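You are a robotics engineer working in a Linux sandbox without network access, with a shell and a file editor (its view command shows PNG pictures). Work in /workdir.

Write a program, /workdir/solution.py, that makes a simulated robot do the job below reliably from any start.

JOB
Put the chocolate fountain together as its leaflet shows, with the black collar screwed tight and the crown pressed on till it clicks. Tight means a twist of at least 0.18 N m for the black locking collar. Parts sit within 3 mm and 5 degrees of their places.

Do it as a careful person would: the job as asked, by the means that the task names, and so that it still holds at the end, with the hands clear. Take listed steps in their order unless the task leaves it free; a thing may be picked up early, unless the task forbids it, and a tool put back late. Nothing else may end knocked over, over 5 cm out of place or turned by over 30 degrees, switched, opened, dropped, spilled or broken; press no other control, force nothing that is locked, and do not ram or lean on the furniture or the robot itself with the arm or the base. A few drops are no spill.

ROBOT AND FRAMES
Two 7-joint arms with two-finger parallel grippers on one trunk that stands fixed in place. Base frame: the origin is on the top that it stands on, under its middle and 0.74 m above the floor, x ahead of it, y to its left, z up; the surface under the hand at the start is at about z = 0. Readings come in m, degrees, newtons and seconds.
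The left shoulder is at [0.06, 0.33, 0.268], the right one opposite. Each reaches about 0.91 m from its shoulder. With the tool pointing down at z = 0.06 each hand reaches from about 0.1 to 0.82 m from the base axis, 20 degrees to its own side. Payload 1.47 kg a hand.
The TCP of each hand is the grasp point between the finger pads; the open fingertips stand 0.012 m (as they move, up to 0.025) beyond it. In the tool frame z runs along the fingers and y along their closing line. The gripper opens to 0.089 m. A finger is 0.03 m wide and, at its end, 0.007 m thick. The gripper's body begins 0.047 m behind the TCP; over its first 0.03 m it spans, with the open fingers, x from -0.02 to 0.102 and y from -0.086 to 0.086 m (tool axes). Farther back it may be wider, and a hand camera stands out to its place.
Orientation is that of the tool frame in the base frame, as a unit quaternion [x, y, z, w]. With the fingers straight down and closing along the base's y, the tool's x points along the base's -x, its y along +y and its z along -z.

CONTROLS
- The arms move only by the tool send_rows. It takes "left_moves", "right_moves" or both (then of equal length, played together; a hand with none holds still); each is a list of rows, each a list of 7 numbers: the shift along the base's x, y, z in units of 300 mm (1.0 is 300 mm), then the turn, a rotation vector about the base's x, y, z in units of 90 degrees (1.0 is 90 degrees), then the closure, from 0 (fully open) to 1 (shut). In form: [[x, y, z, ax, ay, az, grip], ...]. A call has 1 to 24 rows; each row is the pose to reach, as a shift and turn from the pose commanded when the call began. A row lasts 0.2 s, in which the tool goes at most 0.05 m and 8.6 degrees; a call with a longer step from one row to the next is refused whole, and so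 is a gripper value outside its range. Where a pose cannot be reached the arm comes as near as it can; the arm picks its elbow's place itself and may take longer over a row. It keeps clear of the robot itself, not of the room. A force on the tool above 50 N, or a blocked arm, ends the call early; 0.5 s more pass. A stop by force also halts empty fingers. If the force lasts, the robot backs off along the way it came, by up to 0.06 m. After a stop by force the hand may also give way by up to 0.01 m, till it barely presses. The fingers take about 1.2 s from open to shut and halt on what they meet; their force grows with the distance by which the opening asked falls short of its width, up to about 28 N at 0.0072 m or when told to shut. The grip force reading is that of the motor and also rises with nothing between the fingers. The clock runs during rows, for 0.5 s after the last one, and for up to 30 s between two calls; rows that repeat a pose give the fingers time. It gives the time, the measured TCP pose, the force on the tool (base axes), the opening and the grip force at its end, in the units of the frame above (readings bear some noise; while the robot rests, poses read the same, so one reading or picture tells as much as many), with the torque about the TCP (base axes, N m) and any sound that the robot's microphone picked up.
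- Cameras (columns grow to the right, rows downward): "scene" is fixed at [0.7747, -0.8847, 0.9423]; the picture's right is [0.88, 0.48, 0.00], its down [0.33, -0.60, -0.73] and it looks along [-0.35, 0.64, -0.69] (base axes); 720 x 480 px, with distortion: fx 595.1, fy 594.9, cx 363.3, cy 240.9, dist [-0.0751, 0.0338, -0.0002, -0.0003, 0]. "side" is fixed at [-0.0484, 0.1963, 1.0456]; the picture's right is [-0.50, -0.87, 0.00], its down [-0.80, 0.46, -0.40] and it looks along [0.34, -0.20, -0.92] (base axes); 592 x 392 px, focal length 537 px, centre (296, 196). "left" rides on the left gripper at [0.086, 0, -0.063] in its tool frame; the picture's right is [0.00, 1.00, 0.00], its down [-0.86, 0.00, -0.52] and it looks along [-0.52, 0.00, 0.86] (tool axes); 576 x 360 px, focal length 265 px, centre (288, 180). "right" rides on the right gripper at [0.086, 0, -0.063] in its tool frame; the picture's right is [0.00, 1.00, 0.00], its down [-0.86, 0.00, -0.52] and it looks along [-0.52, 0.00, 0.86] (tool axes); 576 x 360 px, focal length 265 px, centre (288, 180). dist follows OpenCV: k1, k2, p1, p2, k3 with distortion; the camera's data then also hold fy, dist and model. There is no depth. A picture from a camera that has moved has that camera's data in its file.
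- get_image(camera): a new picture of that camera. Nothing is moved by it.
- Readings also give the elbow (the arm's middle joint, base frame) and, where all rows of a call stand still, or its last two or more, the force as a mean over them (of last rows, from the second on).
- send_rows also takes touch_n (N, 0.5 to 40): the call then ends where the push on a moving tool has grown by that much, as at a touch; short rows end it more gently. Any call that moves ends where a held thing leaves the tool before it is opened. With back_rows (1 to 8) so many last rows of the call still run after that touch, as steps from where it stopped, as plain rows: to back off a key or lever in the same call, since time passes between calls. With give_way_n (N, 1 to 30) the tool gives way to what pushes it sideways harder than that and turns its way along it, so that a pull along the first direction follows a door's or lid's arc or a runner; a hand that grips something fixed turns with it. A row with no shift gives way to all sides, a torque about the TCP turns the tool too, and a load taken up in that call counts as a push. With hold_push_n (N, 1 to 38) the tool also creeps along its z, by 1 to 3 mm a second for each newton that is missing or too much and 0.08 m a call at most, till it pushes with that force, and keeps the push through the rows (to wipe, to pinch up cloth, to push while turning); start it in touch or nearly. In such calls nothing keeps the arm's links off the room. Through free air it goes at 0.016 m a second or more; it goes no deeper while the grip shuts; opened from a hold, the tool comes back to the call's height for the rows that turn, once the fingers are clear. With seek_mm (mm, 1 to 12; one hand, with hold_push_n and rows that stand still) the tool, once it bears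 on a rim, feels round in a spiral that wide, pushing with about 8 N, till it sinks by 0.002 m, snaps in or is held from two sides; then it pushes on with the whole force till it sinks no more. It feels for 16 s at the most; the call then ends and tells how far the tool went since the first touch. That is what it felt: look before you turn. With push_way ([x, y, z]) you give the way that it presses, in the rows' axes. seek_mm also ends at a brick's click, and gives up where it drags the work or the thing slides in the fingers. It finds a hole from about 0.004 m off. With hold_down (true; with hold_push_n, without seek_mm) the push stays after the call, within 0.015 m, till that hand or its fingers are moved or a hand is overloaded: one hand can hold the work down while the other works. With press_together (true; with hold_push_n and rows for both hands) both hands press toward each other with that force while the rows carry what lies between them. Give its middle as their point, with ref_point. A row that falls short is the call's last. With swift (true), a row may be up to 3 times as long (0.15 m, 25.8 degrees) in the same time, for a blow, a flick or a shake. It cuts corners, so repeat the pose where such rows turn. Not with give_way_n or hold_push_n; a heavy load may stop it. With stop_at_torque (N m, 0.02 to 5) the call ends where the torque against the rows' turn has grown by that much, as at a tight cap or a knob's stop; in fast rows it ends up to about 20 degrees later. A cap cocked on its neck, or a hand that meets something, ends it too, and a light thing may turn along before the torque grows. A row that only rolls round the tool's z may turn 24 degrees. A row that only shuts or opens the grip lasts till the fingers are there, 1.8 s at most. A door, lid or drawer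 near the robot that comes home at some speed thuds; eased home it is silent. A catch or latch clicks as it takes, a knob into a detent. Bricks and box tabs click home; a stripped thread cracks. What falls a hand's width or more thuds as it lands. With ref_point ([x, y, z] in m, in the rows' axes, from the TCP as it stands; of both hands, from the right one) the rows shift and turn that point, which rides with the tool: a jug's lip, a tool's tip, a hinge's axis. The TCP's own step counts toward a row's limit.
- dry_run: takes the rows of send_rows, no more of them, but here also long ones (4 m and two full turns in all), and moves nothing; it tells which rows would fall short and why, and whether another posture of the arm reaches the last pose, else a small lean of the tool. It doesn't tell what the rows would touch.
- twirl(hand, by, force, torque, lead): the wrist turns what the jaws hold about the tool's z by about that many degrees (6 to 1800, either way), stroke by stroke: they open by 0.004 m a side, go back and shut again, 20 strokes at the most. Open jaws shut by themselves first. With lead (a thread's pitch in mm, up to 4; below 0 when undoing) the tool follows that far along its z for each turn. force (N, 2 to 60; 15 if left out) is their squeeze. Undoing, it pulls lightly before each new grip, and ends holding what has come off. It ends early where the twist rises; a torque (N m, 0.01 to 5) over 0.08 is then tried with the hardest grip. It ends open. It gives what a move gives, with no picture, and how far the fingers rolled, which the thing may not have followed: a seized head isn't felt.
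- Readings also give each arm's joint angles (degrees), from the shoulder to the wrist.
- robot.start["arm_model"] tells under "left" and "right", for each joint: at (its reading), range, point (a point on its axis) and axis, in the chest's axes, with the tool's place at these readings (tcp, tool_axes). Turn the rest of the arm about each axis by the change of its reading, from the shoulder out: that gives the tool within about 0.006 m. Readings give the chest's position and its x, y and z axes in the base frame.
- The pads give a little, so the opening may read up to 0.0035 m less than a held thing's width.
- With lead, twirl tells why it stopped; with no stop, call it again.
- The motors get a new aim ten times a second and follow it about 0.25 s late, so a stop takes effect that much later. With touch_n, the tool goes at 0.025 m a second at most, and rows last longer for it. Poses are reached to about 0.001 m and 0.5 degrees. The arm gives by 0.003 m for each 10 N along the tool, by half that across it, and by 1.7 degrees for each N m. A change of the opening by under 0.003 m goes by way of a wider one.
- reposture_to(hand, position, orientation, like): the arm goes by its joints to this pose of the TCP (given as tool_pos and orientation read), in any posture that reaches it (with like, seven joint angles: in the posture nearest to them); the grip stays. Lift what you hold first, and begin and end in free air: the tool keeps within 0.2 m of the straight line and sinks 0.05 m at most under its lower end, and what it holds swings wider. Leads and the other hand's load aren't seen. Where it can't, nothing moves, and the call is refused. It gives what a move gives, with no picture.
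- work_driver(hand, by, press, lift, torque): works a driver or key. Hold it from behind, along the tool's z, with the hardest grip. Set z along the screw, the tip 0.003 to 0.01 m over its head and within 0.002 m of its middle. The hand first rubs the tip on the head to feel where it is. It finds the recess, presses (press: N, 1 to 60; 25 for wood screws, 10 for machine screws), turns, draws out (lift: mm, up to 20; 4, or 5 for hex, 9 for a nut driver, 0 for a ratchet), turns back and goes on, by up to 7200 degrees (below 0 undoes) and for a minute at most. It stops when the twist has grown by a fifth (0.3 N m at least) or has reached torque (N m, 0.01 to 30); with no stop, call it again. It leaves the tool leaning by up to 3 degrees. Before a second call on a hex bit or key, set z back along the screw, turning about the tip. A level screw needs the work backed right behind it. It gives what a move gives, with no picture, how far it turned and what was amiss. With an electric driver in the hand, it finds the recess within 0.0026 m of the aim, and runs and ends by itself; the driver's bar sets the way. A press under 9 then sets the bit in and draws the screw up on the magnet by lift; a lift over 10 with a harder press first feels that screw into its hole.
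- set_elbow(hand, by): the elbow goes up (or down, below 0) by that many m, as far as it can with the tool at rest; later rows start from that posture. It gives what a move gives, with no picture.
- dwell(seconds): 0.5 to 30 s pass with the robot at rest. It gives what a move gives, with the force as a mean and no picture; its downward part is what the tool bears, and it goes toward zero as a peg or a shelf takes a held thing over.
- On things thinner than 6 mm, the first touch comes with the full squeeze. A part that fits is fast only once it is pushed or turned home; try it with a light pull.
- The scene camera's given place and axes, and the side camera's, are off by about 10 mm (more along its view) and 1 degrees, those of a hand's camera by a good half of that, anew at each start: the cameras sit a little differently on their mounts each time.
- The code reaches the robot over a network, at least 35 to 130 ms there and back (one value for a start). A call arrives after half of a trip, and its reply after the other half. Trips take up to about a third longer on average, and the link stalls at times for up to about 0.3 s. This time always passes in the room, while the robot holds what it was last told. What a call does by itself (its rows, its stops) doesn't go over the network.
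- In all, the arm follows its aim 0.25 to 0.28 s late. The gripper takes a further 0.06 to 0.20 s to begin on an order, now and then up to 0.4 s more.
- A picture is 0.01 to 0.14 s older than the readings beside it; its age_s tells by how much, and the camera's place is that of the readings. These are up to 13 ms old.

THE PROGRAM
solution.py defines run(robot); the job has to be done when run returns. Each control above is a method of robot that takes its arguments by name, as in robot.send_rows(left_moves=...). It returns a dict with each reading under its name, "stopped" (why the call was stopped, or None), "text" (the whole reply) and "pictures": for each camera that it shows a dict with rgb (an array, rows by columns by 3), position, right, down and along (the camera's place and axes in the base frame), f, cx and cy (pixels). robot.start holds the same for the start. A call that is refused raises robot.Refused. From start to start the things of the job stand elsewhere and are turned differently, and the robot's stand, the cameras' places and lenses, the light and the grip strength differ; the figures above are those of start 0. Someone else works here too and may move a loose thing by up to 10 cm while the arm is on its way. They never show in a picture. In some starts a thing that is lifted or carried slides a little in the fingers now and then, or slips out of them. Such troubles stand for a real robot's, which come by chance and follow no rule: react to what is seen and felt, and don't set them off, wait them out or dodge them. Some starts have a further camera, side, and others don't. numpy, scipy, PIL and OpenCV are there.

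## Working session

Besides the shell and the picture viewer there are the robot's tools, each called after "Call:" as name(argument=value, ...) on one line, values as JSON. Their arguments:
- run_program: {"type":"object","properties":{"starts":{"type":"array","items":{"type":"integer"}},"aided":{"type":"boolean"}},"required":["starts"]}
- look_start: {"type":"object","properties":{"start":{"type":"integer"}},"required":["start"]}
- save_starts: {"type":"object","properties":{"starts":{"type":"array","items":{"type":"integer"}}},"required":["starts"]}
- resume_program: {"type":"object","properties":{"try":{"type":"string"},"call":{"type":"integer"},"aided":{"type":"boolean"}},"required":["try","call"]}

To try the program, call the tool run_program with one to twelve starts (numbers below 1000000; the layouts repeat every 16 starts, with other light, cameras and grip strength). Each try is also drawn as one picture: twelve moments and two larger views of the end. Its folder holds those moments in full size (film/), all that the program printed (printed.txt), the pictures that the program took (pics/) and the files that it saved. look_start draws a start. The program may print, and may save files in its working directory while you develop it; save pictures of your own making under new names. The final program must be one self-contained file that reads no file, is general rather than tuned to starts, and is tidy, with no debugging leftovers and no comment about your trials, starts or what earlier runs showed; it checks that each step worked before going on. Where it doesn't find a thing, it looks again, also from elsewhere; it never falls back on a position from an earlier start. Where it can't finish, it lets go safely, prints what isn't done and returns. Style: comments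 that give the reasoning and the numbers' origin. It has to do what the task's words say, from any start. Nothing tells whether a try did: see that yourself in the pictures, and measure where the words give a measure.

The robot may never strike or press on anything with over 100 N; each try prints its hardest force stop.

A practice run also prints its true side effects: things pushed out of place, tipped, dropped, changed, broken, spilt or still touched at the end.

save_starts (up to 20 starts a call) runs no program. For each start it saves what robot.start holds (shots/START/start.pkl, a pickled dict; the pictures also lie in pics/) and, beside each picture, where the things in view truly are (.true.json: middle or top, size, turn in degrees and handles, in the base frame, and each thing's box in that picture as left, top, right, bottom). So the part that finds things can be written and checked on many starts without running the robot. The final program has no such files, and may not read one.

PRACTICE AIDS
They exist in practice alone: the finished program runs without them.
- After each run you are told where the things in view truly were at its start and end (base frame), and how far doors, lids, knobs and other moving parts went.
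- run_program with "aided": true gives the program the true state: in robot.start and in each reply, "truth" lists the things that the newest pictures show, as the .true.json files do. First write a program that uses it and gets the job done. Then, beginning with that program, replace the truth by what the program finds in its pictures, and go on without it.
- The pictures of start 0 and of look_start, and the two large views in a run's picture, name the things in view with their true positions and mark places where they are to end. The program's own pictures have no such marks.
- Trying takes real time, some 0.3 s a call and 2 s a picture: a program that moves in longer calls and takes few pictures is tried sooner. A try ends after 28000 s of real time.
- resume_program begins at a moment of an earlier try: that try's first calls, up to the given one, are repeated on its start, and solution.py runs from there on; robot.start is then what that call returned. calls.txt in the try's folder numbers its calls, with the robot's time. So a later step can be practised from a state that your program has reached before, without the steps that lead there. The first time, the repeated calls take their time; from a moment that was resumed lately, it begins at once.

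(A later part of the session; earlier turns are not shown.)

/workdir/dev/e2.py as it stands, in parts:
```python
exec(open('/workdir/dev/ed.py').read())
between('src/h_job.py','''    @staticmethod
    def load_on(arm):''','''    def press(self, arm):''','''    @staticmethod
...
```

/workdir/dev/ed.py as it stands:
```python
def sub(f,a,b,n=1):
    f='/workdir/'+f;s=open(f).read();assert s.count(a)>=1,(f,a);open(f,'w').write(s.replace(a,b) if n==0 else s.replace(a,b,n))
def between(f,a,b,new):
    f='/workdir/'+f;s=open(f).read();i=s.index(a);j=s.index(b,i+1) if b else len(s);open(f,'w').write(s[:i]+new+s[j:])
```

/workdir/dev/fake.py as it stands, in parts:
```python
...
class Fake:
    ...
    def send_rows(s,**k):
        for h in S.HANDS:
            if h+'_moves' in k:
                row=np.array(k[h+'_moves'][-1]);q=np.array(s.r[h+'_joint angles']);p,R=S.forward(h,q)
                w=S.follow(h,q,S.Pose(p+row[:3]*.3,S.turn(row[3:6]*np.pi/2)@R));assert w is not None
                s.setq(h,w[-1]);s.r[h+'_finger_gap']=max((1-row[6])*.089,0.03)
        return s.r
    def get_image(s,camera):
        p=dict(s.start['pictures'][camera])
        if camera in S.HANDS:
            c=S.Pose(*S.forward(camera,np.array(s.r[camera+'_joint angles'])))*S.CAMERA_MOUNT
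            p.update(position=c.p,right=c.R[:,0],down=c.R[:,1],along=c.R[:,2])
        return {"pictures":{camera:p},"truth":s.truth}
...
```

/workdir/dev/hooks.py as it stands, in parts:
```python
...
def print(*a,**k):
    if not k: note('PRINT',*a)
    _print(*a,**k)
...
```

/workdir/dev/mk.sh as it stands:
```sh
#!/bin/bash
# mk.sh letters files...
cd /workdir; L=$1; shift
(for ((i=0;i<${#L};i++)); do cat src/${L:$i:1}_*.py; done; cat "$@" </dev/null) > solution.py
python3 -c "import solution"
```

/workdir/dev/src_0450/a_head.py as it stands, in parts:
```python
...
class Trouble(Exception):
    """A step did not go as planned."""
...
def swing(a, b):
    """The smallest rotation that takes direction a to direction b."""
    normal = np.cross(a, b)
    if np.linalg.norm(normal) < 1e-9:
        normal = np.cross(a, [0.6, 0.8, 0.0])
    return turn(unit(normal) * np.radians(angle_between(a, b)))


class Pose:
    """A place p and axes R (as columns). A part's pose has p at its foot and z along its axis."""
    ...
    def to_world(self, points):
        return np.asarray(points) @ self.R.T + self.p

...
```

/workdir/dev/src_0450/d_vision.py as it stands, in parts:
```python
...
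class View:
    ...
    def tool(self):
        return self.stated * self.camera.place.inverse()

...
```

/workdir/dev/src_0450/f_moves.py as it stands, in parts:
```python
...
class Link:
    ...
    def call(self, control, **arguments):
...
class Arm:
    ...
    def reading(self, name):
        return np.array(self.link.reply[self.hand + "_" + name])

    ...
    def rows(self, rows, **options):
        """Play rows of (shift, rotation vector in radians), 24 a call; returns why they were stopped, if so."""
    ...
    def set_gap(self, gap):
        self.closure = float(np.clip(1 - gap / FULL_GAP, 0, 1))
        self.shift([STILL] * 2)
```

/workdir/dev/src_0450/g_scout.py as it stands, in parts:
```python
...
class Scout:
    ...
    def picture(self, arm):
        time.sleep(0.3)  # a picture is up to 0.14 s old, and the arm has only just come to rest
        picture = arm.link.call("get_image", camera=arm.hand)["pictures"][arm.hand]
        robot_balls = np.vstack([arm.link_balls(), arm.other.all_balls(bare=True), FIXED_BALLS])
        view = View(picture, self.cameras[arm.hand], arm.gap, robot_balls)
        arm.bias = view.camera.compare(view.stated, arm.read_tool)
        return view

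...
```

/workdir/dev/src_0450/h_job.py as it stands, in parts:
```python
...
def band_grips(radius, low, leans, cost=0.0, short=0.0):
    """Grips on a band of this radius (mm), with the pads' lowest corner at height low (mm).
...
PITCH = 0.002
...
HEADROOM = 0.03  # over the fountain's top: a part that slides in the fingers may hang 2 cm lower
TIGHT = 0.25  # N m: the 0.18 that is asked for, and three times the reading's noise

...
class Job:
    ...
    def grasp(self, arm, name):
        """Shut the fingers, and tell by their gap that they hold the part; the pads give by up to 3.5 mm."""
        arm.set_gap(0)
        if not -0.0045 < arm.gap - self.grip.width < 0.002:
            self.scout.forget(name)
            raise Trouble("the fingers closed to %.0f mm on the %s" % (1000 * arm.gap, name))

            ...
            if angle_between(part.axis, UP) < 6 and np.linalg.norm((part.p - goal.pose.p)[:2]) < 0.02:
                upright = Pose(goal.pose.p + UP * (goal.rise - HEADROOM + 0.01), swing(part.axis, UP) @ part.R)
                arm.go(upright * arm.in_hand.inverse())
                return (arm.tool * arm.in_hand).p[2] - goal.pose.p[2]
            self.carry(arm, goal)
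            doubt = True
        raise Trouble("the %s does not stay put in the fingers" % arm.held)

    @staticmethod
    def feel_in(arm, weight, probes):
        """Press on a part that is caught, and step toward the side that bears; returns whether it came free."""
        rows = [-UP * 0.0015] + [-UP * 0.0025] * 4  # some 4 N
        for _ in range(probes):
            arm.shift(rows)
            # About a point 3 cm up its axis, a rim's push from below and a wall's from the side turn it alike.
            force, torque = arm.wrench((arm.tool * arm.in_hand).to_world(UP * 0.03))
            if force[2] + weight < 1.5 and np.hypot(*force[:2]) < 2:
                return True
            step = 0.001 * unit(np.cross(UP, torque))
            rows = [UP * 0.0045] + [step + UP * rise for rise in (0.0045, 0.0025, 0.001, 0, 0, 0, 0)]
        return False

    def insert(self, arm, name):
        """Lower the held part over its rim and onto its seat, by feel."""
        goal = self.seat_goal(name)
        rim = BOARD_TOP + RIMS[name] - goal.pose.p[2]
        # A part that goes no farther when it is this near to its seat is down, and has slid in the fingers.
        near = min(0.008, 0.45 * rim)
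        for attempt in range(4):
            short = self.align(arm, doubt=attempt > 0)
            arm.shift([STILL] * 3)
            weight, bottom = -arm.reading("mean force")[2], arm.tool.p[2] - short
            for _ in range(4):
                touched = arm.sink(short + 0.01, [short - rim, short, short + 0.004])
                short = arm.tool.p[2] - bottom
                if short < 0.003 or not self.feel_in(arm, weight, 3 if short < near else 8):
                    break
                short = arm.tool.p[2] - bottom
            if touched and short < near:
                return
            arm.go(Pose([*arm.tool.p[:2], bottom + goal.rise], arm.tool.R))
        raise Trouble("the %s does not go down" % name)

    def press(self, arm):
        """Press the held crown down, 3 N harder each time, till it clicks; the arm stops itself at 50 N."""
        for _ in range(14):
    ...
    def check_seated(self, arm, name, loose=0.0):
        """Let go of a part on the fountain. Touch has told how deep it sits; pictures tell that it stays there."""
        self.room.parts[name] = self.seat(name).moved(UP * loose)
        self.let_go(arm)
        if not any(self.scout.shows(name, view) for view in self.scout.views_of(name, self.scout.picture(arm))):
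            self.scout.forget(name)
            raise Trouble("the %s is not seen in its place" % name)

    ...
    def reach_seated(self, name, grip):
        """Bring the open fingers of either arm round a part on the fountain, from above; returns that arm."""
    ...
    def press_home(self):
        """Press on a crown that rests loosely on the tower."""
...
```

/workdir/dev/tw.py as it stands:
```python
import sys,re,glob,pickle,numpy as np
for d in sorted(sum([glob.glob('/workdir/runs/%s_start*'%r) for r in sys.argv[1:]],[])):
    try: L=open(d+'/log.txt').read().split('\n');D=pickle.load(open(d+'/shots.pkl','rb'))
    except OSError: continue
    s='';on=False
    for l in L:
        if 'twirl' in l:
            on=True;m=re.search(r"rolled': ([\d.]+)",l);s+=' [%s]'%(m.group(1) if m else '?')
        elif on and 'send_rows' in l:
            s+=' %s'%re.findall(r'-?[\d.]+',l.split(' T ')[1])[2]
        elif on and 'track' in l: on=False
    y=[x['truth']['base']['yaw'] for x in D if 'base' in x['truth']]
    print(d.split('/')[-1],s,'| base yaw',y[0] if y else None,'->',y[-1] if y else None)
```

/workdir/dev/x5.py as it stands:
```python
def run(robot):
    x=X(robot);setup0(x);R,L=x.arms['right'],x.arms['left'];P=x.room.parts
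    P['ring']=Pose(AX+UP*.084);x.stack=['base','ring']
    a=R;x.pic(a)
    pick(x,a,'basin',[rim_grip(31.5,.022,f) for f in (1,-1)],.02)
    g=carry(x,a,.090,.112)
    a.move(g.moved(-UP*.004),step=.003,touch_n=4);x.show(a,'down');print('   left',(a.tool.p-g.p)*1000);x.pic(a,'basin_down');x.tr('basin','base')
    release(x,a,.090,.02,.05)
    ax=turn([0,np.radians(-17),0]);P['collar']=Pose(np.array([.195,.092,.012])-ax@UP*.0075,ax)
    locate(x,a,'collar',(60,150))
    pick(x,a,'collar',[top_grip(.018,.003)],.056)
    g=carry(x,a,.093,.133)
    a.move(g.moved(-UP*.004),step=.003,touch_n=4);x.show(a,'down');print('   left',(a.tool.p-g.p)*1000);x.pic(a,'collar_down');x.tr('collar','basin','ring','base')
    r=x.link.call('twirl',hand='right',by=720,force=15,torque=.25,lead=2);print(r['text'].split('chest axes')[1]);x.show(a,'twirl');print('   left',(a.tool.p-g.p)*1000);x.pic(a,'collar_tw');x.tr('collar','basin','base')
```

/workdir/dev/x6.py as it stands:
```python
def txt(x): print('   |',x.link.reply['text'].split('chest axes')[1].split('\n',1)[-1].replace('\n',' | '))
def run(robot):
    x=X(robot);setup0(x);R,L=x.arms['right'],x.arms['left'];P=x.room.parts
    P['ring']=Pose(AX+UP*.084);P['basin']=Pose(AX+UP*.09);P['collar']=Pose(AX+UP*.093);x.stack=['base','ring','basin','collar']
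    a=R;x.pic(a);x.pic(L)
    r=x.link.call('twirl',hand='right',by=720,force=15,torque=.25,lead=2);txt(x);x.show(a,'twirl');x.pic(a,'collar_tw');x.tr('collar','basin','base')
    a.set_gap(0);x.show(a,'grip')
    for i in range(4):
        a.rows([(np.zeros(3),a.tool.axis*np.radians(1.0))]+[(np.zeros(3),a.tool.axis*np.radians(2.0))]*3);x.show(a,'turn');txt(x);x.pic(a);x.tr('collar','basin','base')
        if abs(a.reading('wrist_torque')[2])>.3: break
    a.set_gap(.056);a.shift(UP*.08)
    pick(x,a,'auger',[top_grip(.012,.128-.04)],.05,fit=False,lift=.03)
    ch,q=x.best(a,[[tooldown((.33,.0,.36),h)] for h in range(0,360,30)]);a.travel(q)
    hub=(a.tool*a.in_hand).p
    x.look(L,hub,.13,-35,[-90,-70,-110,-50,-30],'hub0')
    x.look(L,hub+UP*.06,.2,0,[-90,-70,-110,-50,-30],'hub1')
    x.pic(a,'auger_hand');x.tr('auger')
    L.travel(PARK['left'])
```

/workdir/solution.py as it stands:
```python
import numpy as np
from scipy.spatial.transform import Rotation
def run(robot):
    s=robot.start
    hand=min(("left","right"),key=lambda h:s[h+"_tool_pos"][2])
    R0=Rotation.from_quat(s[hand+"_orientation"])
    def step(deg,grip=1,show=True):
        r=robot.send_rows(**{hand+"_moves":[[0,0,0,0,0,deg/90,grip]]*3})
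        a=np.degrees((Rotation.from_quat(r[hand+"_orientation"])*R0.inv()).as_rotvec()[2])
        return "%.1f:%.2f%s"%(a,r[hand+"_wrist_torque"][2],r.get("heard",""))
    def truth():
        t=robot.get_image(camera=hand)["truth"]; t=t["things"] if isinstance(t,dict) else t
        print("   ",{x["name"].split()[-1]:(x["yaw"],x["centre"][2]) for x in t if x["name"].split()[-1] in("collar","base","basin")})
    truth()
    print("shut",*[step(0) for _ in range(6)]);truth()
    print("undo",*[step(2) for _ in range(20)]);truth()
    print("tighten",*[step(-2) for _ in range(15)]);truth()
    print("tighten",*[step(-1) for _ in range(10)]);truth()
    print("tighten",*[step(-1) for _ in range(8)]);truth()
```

```bash
cd /workdir; cp dev/final_0450.py solution.py; grep -n -B3 -A12 "twirl" dev/x5.py | head -60; echo ......; grep -n -A14 "twirl" dev/x6.py | head -50; ls runs | sed 's/_start.*//' | uniq -c | tr '\n' ' '; grep -l -i "crack" runs/*/printed.txt runs/*/log.txt; python3 dev/tw.py 028 030 034 | cut -c1-150
```

```text
11-    pick(x,a,'collar',[top_grip(.018,.003)],.056)
12-    g=carry(x,a,.093,.133)
13-    a.move(g.moved(-UP*.004),step=.003,touch_n=4);x.show(a,'down');print('   left',(a.tool.p-g.p)*1000);x.pic(a,'collar_down');x.tr('collar','basin','ring','base')
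14:    r=x.link.call('twirl',hand='right',by=720,force=15,torque=.25,lead=2);print(r['text'].split('chest axes')[1]);x.show(a,'twirl');print('   left',(a.tool.p-g.p)*1000);x.pic(a,'collar_tw');x.tr('collar','basin','base')
......
6:    r=x.link.call('twirl',hand='right',by=720,force=15,torque=.25,lead=2);txt(x);x.show(a,'twirl');x.pic(a,'collar_tw');x.tr('collar','basin','base')
7-    a.set_gap(0);x.show(a,'grip')
8-    for i in range(4):
9-        a.rows([(np.zeros(3),a.tool.axis*np.radians(1.0))]+[(np.zeros(3),a.tool.axis*np.radians(2.0))]*3);x.show(a,'turn');txt(x);x.pic(a);x.tr('collar','basin','base')
10-        if abs(a.reading('wrist_torque')[2])>.3: break
11-    a.set_gap(.056);a.shift(UP*.08)
12-    pick(x,a,'auger',[top_grip(.012,.128-.04)],.05,fit=False,lift=.03)
13-    ch,q=x.best(a,[[tooldown((.33,.0,.36),h)] for h in range(0,360,30)]);a.travel(q)
14-    hub=(a.tool*a.in_hand).p
15-    x.look(L,hub,.13,-35,[-90,-70,-110,-50,-30],'hub0')
16-    x.look(L,hub+UP*.06,.2,0,[-90,-70,-110,-50,-30],'hub1')
17-    x.pic(a,'auger_hand');x.tr('auger')
18-    L.travel(PARK['left'])
      1 002       1 003       1 004       1 005       1 006       1 007       1 008       1 009       1 010       1 011       1 012       1 013       1 014      12 015       1 016       1 017       2 018       1 019       6 020       1 021       8 022      10 023       8 024       8 025      12 026       1 027      12 028       1 029      12 030       1 032       1 033      12 034      12 035       1 036       1 037 028_start56  [720.0] [367.0] 18. 33. | base yaw -90.0 -> -91.0
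028_start60  [720.0] [367.0] 15. 16. 39. | base yaw -90.0 -> -90.0
028_start61  [720.0] [368.0] 17. 24. 38. | base yaw -90.0 -> -92.0
028_start62  [720.0] [367.0] 15. 26. | base yaw -90.0 -> -90.0
028_start63  [720.0] [364.0] 13. 29. | base yaw -90.0 -> -92.0
028_start64  [720.0] [351.0] 18. 23. 16. 30. | base yaw -90.0 -> -90.0
028_start65  [720.0] [367.0] 27. | base yaw -90.0 -> -90.0
028_start66  [720.0] [374.0] 13. 13. 16. 20. 20. [0.0] 16. 31. | base yaw -90.0 -> -90.0
028_start67  [720.0] [368.0] 28. | base yaw -90.0 -> -91.0
028_start68  [720.0] [367.0] 29. | base yaw -90.0 -> -93.0
028_start69  [720.0] [351.0] 20. 21. 14. 28. | base yaw -90.0 -> -90.0
028_start70  [720.0] [367.0] 16. 32. | base yaw -90.0 -> -92.0
030_start71  [720.0] [368.0] -17. | base yaw -90.0 -> -90.0
030_start72  [720.0] [368.0] -19. | base yaw -90.0 -> -90.0
030_start73  [720.0] [344.0] -11. | base yaw -90.0 -> -90.0
030_start74  [720.0] [344.0] -6. | base yaw -90.0 -> -93.0
030_start75  [720.0] [364.0] -11. | base yaw -90.0 -> -89.0
030_start76  [720.0] [368.0] -3. | base yaw -90.0 -> -90.0
030_start77  [720.0] [367.0] -9. | base yaw -90.0 -> -94.0
030_start78  [720.0] [368.0] -15. | base yaw -90.0 -> -92.0
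030_start79  [720.0] [354.0] -34. | base yaw -90.0 -> -92.0
030_start80  [720.0] [353.0] [374.0] -11. | base yaw -90.0 -> -83.0
030_start81  [720.0] [367.0] -6. | base yaw -90.0 -> -90.0
030_start82  [720.0] [367.0] -25. | base yaw -90.0 -> -91.0
034_start73  [720.0] [343.0] -18. | base yaw -90.0 -> -89.0
034_start74  [720.0] [344.0] -20. | base yaw -90.0 -> -92.0
034_start77  [720.0] [368.0] -15. | base yaw -90.0 -> -92.0
034_start80  [720.0] [368.0] -14. | base yaw -90.0 -> -92.0
034_start83  [720.0] [368.0] -8. | base yaw -90.0 -> -89.0
034_start84  [720.0] [368.0] -13. | base yaw -90.0 -> -92.0
034_start85  [720.0] [367.0] -29. | base yaw -90.0 -> -92.0
034_start86  [720.0] [374.0] -6. | base yaw -90.0 -> -90.0
034_start87  [720.0] [367.0] -14. | base yaw -90.0 -> -89.0
034_start88  [720.0] [366.0] -21. | base yaw -90.0 -> -93.0
034_start89  [720.0] [367.0] -7. | base yaw -90.0 -> -89.0
034_start90  [720.0] [366.0] -19. | base yaw -90.0 -> -92.0
```

```bash
cd /workdir; grep -l -i "twirl" runs/00*/solution.py runs/01*/solution.py | head -30; for d in runs/00[2-9]*; do if grep -q -i -E "rolled|twist" $d/printed.txt 2>/dev/null; then echo == $d; grep -i -E "rolled|twist" $d/printed.txt | cut -c1-260 | head -12; fi; done | head -70
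```

```text
runs/010_start0/solution.py
runs/011_start0/solution.py
runs/016_start0/solution.py
runs/017_start0/solution.py
runs/018_start0/solution.py
runs/018_start3/solution.py
runs/019_start0/solution.py
```

```bash
cd /workdir; cat > solution.py <<'E'
import numpy as np
from scipy.spatial.transform import Rotation
def run(robot):
    s=robot.start
    hand=min(("left","right"),key=lambda h:s[h+"_tool_pos"][2])
    R0=Rotation.from_quat(s[hand+"_orientation"])
    def step(deg,grip=1,n=3):
        r=robot.send_rows(**{hand+"_moves":[[0,0,0,0,0,deg/90,grip]]*2})
        a=np.degrees((Rotation.from_quat(r[hand+"_orientation"])*R0.inv()).as_rotvec()[2])
        T=[r[hand+"_wrist_torque"][2]];h=r.get("heard","")
        for _ in range(n):
            r=robot.send_rows(**{hand+"_moves":[[0,0,0,0,0,0,grip]]});T.append(r[hand+"_wrist_torque"][2]);h+=r.get("heard","")
        return "%.1f:%s%s"%(a,",".join("%.0f"%(100*t) for t in T),h)
    def truth():
        t=robot.get_image(camera=hand)["truth"]; t=t["things"] if isinstance(t,dict) else t
        print("   ",{x["name"].split()[-1]:(x["yaw"],x["centre"][2]) for x in t if x["name"].split()[-1] in("collar","base","basin")})
    truth()
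    print("shut",step(0));truth()
    for _ in range(6):
        print("tighten",*[step(-2) for _ in range(3)]);truth()
    for _ in range(4):
        print("undo",*[step(3,n=2) for _ in range(4)]);truth()
E
```

```text
(no output)
```

Call:
resume_program(try="035_start91", call=151, aided=true)

```text
start 91: the program ran to its end; ended at 479 s after 136 calls; force stops 0; side effects: choc collar is still touched; picture: runs/038_start91/film.png
truly, at the start (base frame, m): red sealing ring middle [0.27, 0.077, 0.019], turned -90.0 degrees; steel chocolate basin middle [0.43, 0.152, 0.026], turned -90.0 degrees; cream auger middle [0.275, -0.158, 0.073], turned -90.0 degrees; stepped steel tower middle [0.252, -0.38, 0.084], turned -126.0 degrees; large steel tier middle [0.45, -0.223, 0.025], turned -90.0 degrees; medium steel tier middle [0.445, -0.376, 0.024], turned -90.0 degrees; small steel tier middle [0.181, -0.057, 0.019], turned 171.0 degrees; black locking collar middle [0.123, 0.106, 0.008], turned -63.0 degrees; brown crown cup middle [0.196, 0.253, 0.017], turned 3.0 degrees; chocolate fountain base middle [0.38, -0.048, 0.069], turned -90.0 degrees; teal fountain board middle [0.375, -0.048, 0.011], turned -90.0 degrees; chocolate fountain leaflet middle [0.644, -0.048, 0.133], turned -90.0 degrees
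truly, at the end (base frame, m): steel chocolate basin middle [0.384, -0.048, 0.106], turned -102.0 degrees; cream auger middle [0.275, -0.158, 0.073], turned -90.0 degrees; stepped steel tower middle [0.252, -0.38, 0.084], turned -126.0 degrees; large steel tier middle [0.45, -0.223, 0.025], turned -90.0 degrees; medium steel tier middle [0.445, -0.376, 0.024], turned -90.0 degrees; small steel tier middle [0.18, -0.057, 0.019], turned 171.0 degrees; black locking collar middle [0.385, -0.048, 0.1], turned -108.0 degrees; brown crown cup middle [0.195, 0.253, 0.017], turned 3.0 degrees; chocolate fountain base middle [0.38, -0.048, 0.069], turned -90.0 degrees; teal fountain board middle [0.375, -0.048, 0.011], turned -90.0 degrees; chocolate fountain leaflet middle [0.644, -0.048, 0.133], turned -90.0 degrees
    {'basin': (-102.0, 0.106), 'collar': (-119.0, 0.1), 'base': (-89.0, 0.069)}
shut 0.0:-8,-12,-2,-1
    {'basin': (-102.0, 0.106), 'collar': (-119.0, 0.1), 'base': (-89.0, 0.069)}
tighten -1.3:30,24,33,18 -3.2:44,38,27,31 -5.1:57,26,34,14
    {'basin': (-104.0, 0.106), 'collar': (-121.0, 0.1), 'base': (-89.0, 0.069)}
tighten -7.0:43,27,31,31 -9.3:46,31,24,13 -11.5:42,27,25,18
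    {'basin': (-105.0, 0.106), 'collar': (-123.0, 0.1), 'base': (-89.0, 0.069)}
tighten -13.5:32,26,21,7 -15.6:45,33,16,13 -17.4:29,8,8,5
    {'basin': (-106.0, 0.106), 'collar': (-125.0, 0.1), 'base': (-89.0, 0.069)}
tighten -19.6:34,33,20,-1 -21.9:14,11,11,10 -23.6:20,28,8,12
    {'basin': (-107.0, 0.106), 'collar': (-126.0, 0.1), 'base': (-90.0, 0.069)}
tighten -25.8:26,4,6,6 -27.7:20,13,2,-5 -29.9:14,-6,0,3
    {'basin': (-107.0, 0.106), 'collar': (-126.0, 0.1), 'base': (-90.0, 0.069)}
tighten -31.9:1,-7,7,3 -33.8:-2,-4,4,-3 -36.0:13,-2,9,4
    {'basin': (-107.0, 0.106), 'collar': (-126.0, 0.1), 'base': (-90.0, 0.069)}
undo -34.1:-47,-32,-32 -31.1:-53,-45,-14 -27.7:-41,-30,-25 -24.9:-36,-28,-11
    {'basin': (-106.0, 0.106), 'collar': (-123.0, 0.1), 'base': (-90.0, 0.069)}
undo -21.7:-29,-30,-25 -18.7:-21,-23,-16 -15.6:-23,-20,-20 -12.8:-11,-22,-11
    {'basin': (-105.0, 0.106), 'collar': (-122.0, 0.1), 'base': (-90.0, 0.069)}
undo -9.3:-5,-3,-9 -6.3:-5,-7,-2 -3.5:-27,-18,-18 -0.7:-21,-12,-7
    {'basin': (-104.0, 0.106), 'collar': (-120.0, 0.1), 'base': (-90.0, 0.069)}
undo 2.5:-14,-9,-2 5.9:-17,-11,-4 8.6:-12,-3,-5 11.6:-7,-5,-6
    {'basin': (-102.0, 0.106), 'collar': (-108.0, 0.1), 'base': (-90.0, 0.069)}
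```

```bash
cd /workdir; cp dev/final_0450.py solution.py; grep -n -A26 "def tighten" runs/028_start66/solution.py; cat dev/ed.py; cat dev/stunts.py | head -60
```

```text
1788:    def tighten(self):
1789-        """Screw the collar down, and feel that it is tight."""
1790-        grip = band_grips(17.6, 4, (0,))[0]
1791-        arm, seat = self.reach_seated("collar", grip), self.seat("collar")
1792-        lowest, middle = (seat * grip.pose).p[2], self.room.parts["collar"].to_world(SHAPES["collar"].middle)
1793-        for _ in range(4):
1794-            arm.go(Pose([*middle[:2], max(arm.tool.p[2], lowest + PITCH)], swing(arm.tool.axis, -UP) @ arm.tool.R))
1795-            if self.link.call("twirl", hand=arm.hand, by=720, force=15, torque=TIGHT, lead=1000 * PITCH)["stopped"]:
1796-                break
1797-        arm.set_gap(0)
1798-        twist = 0.0
1799-        for _ in range(8):
1800-            arm.rows([(STILL, arm.tool.axis * np.radians(1.5))] * 4)
1801-            twist = max(twist, -arm.reading("wrist_torque") @ arm.tool.axis)
1802-            if twist > TIGHT:
1803-                break
1804-        self.check_seated(arm, "collar")
1805-        if twist < TIGHT - 0.03:
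1806-            raise Trouble("the collar is not tight (%.2f N m)" % twist)
1807-
1808-    def press_home(self):
1809-        """Press on a crown that rests loosely on the tower."""
1810-        arm = self.reach_seated("crown", GRIPS["crown"][0])
1811-        arm.set_gap(0)
1812-        self.link.sounds = ""
1813-        self.press(arm)
1814-        self.check_seated(arm, "crown")
def sub(f,a,b,n=1):
    f='/workdir/'+f;s=open(f).read();assert s.count(a)>=1,(f,a);open(f,'w').write(s.replace(a,b) if n==0 else s.replace(a,b,n))
def between(f,a,b,new):
    f='/workdir/'+f;s=open(f).read();i=s.index(a);j=s.index(b,i+1) if b else len(s);open(f,'w').write(s[:i]+new+s[j:])

# ---- development only: first lay some parts in awkward attitudes, to try the recovery
LIMITS[:]=[150,16]
def stunt(job,name,poses):
    for arm in job.arms.values(): arm.park()
    for pose in poses:
        goal=Goal(pose,.03,0.);pick=job.best_pick(name,goal)
        if pick:
            job.choose=lambda n:(goal,pick)
            try: job.transfer(name)
            except Trouble as e: note('PRINT stunt trouble',e);job.recover()
            finally: del job.choose
            note('PRINT STUNT',name,'aim tilt %.0f'%angle_between(pose.axis,UP),err(name,job.room.parts.get(name)));return True
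    note('PRINT STUNT impossible',name)
_mount=Job.mount
def _stunt_mount(job,name):
    rng=np.random.default_rng(int(time.time()*1e6)%2**32);S=SHAPES[name]
    if name in job.room.parts and name in('ring','collar','auger','tower','crown') and rng.random()<.7:
        spots=[g.pose.to_world(S.middle)*[1,1,0]+UP*BOARD_TOP for g in job.spare_goals(name)[:60:20]]
        L=lying(name);L=[L[i] for i in rng.permutation(24)[:8]]
        if name=='tower':
            poses=[]
            for side,b in itertools.product((-1,1),(-20,-35,-5)):
                d=rot_z(float(-side*b))[:,0]*1;n=np.cross(UP,d)*-side
                poses.append(S.resting(94,np.degrees(np.arctan2(-d[1],-d[0]))).moved(np.array([.06,.33*side,0])+n*.092+d*.005))
            stunt(job,name,poses)
        else:
            stunt(job,name,[a.moved(s) for s in spots for a in L])
            if name=='crown' and name in job.room.parts and rng.random()<.7: stunt(job,name,[S.resting(180,0).moved(s) for s in spots])
        job.scout.forget(name,job.room.parts[name].p if name in job.room.parts else job.scout.last_place.get(name))
    _mount(job,name)
Job.mount=_stunt_mount
def _found(s,r,t,name,*a): note('PRINT','FOUND',name,err(name,s.room.parts.get(name)))
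wrap(Scout,'find',_found,False)
```

```bash
cd /workdir; python3 - <<'E'
exec(open('/workdir/dev/ed.py').read())
between('src/h_job.py','    def tighten(self):','    def press_home(self):','''    @staticmethod
    def twist(arm):
        """Turn the gripped collar on by up to 14 degrees, and return the twist that it withstands.

        Single readings jump by 0.1 N m, which may also stop a twirl early; so the third highest counts.
        """
        twists = [0.0] * 3
        while len(twists) < 10 and sorted(twists)[-3] < FIRM:
            arm.rows([(STILL, arm.tool.axis * np.radians(2))] * 2)
            twists.append(-arm.reading("wrist_torque") @ arm.tool.axis)
        return sorted(twists)[-3]

    def tighten(self):
        """Screw the collar down, and feel that it is tight."""
        grip, twist = band_grips(17.6, 4, (0,))[0], 0.0
        arm, seat = self.reach_seated("collar", grip), self.seat("collar")
        lowest, middle = (seat * grip.pose).p[2], self.room.parts["collar"].to_world(SHAPES["collar"].middle)
        for _ in range(5):
            arm.go(Pose([*middle[:2], max(arm.tool.p[2], lowest + PITCH)], swing(arm.tool.axis, -UP) @ arm.tool.R))
            if self.link.call("twirl", hand=arm.hand, by=720, force=15, torque=TIGHT, lead=1000 * PITCH)["stopped"]:
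                self.grasp(arm, "collar")
                twist = self.twist(arm)
                if twist > TIGHT:
                    break
                arm.set_gap(grip.opening)
        self.check_seated(arm, "collar")
        if twist <= TIGHT:
            raise Trouble("the collar is not tight")

''')
sub('src/h_job.py',"TIGHT = 0.25  # N m: the 0.18 that is asked for, and three times the reading's noise",
"""TIGHT = 0.25  # N m: the 0.18 that is asked for, and a margin for the readings' scatter
FIRM = 0.3  # N m: what is aimed at; at about 0.4 the pads slip or the base turns along""")
E
cat > dev/undo.py <<'E'

# ---- development only: measure what the tightened collar holds, then stop
def _yaws(job,arm):
    job.scout.picture(arm);return {n:TR[n]['yaw'] for n in('collar','basin','base') if n in TR}
_twist=Job.twist
def _tw(arm):
    job=CTX['job'];a=_yaws(job,arm);T=[];rows=arm.rows
    def r(*x,**k): o=rows(*x,**k);T.append(round(arm.reading('wrist_torque')[2]*100));return o
    arm.rows=r
    try: t=_twist(arm)
    finally: del arm.rows
    print('TWIST',T,'->',round(t,2),'grip',arm.reading('grasp_force'),a,_yaws(job,arm));return t
Job.twist=staticmethod(_tw)
_mount2=Job.mount
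def _undo_mount(job,name):
    _mount2(job,name)
    if name=='collar':
        job.room.mounted.pop();grip=band_grips(17.6,4,(0,))[0];arm=job.reach_seated('collar',grip);job.grasp(arm,'collar');T=[];a=_yaws(job,arm)
        for _ in range(8):
            arm.rows([(STILL,-arm.tool.axis*np.radians(2))]*2);T.append(round(-arm.reading('wrist_torque')[2]*100))
        print('UNDO',T,a,_yaws(job,arm),job.link.sounds)
        raise Trouble('the experiment ends here')
Job.mount=_undo_mount
E
dev/mk.sh abcdefgh dev/hooks.py dev/undo.py
```

```text
(no output)
```

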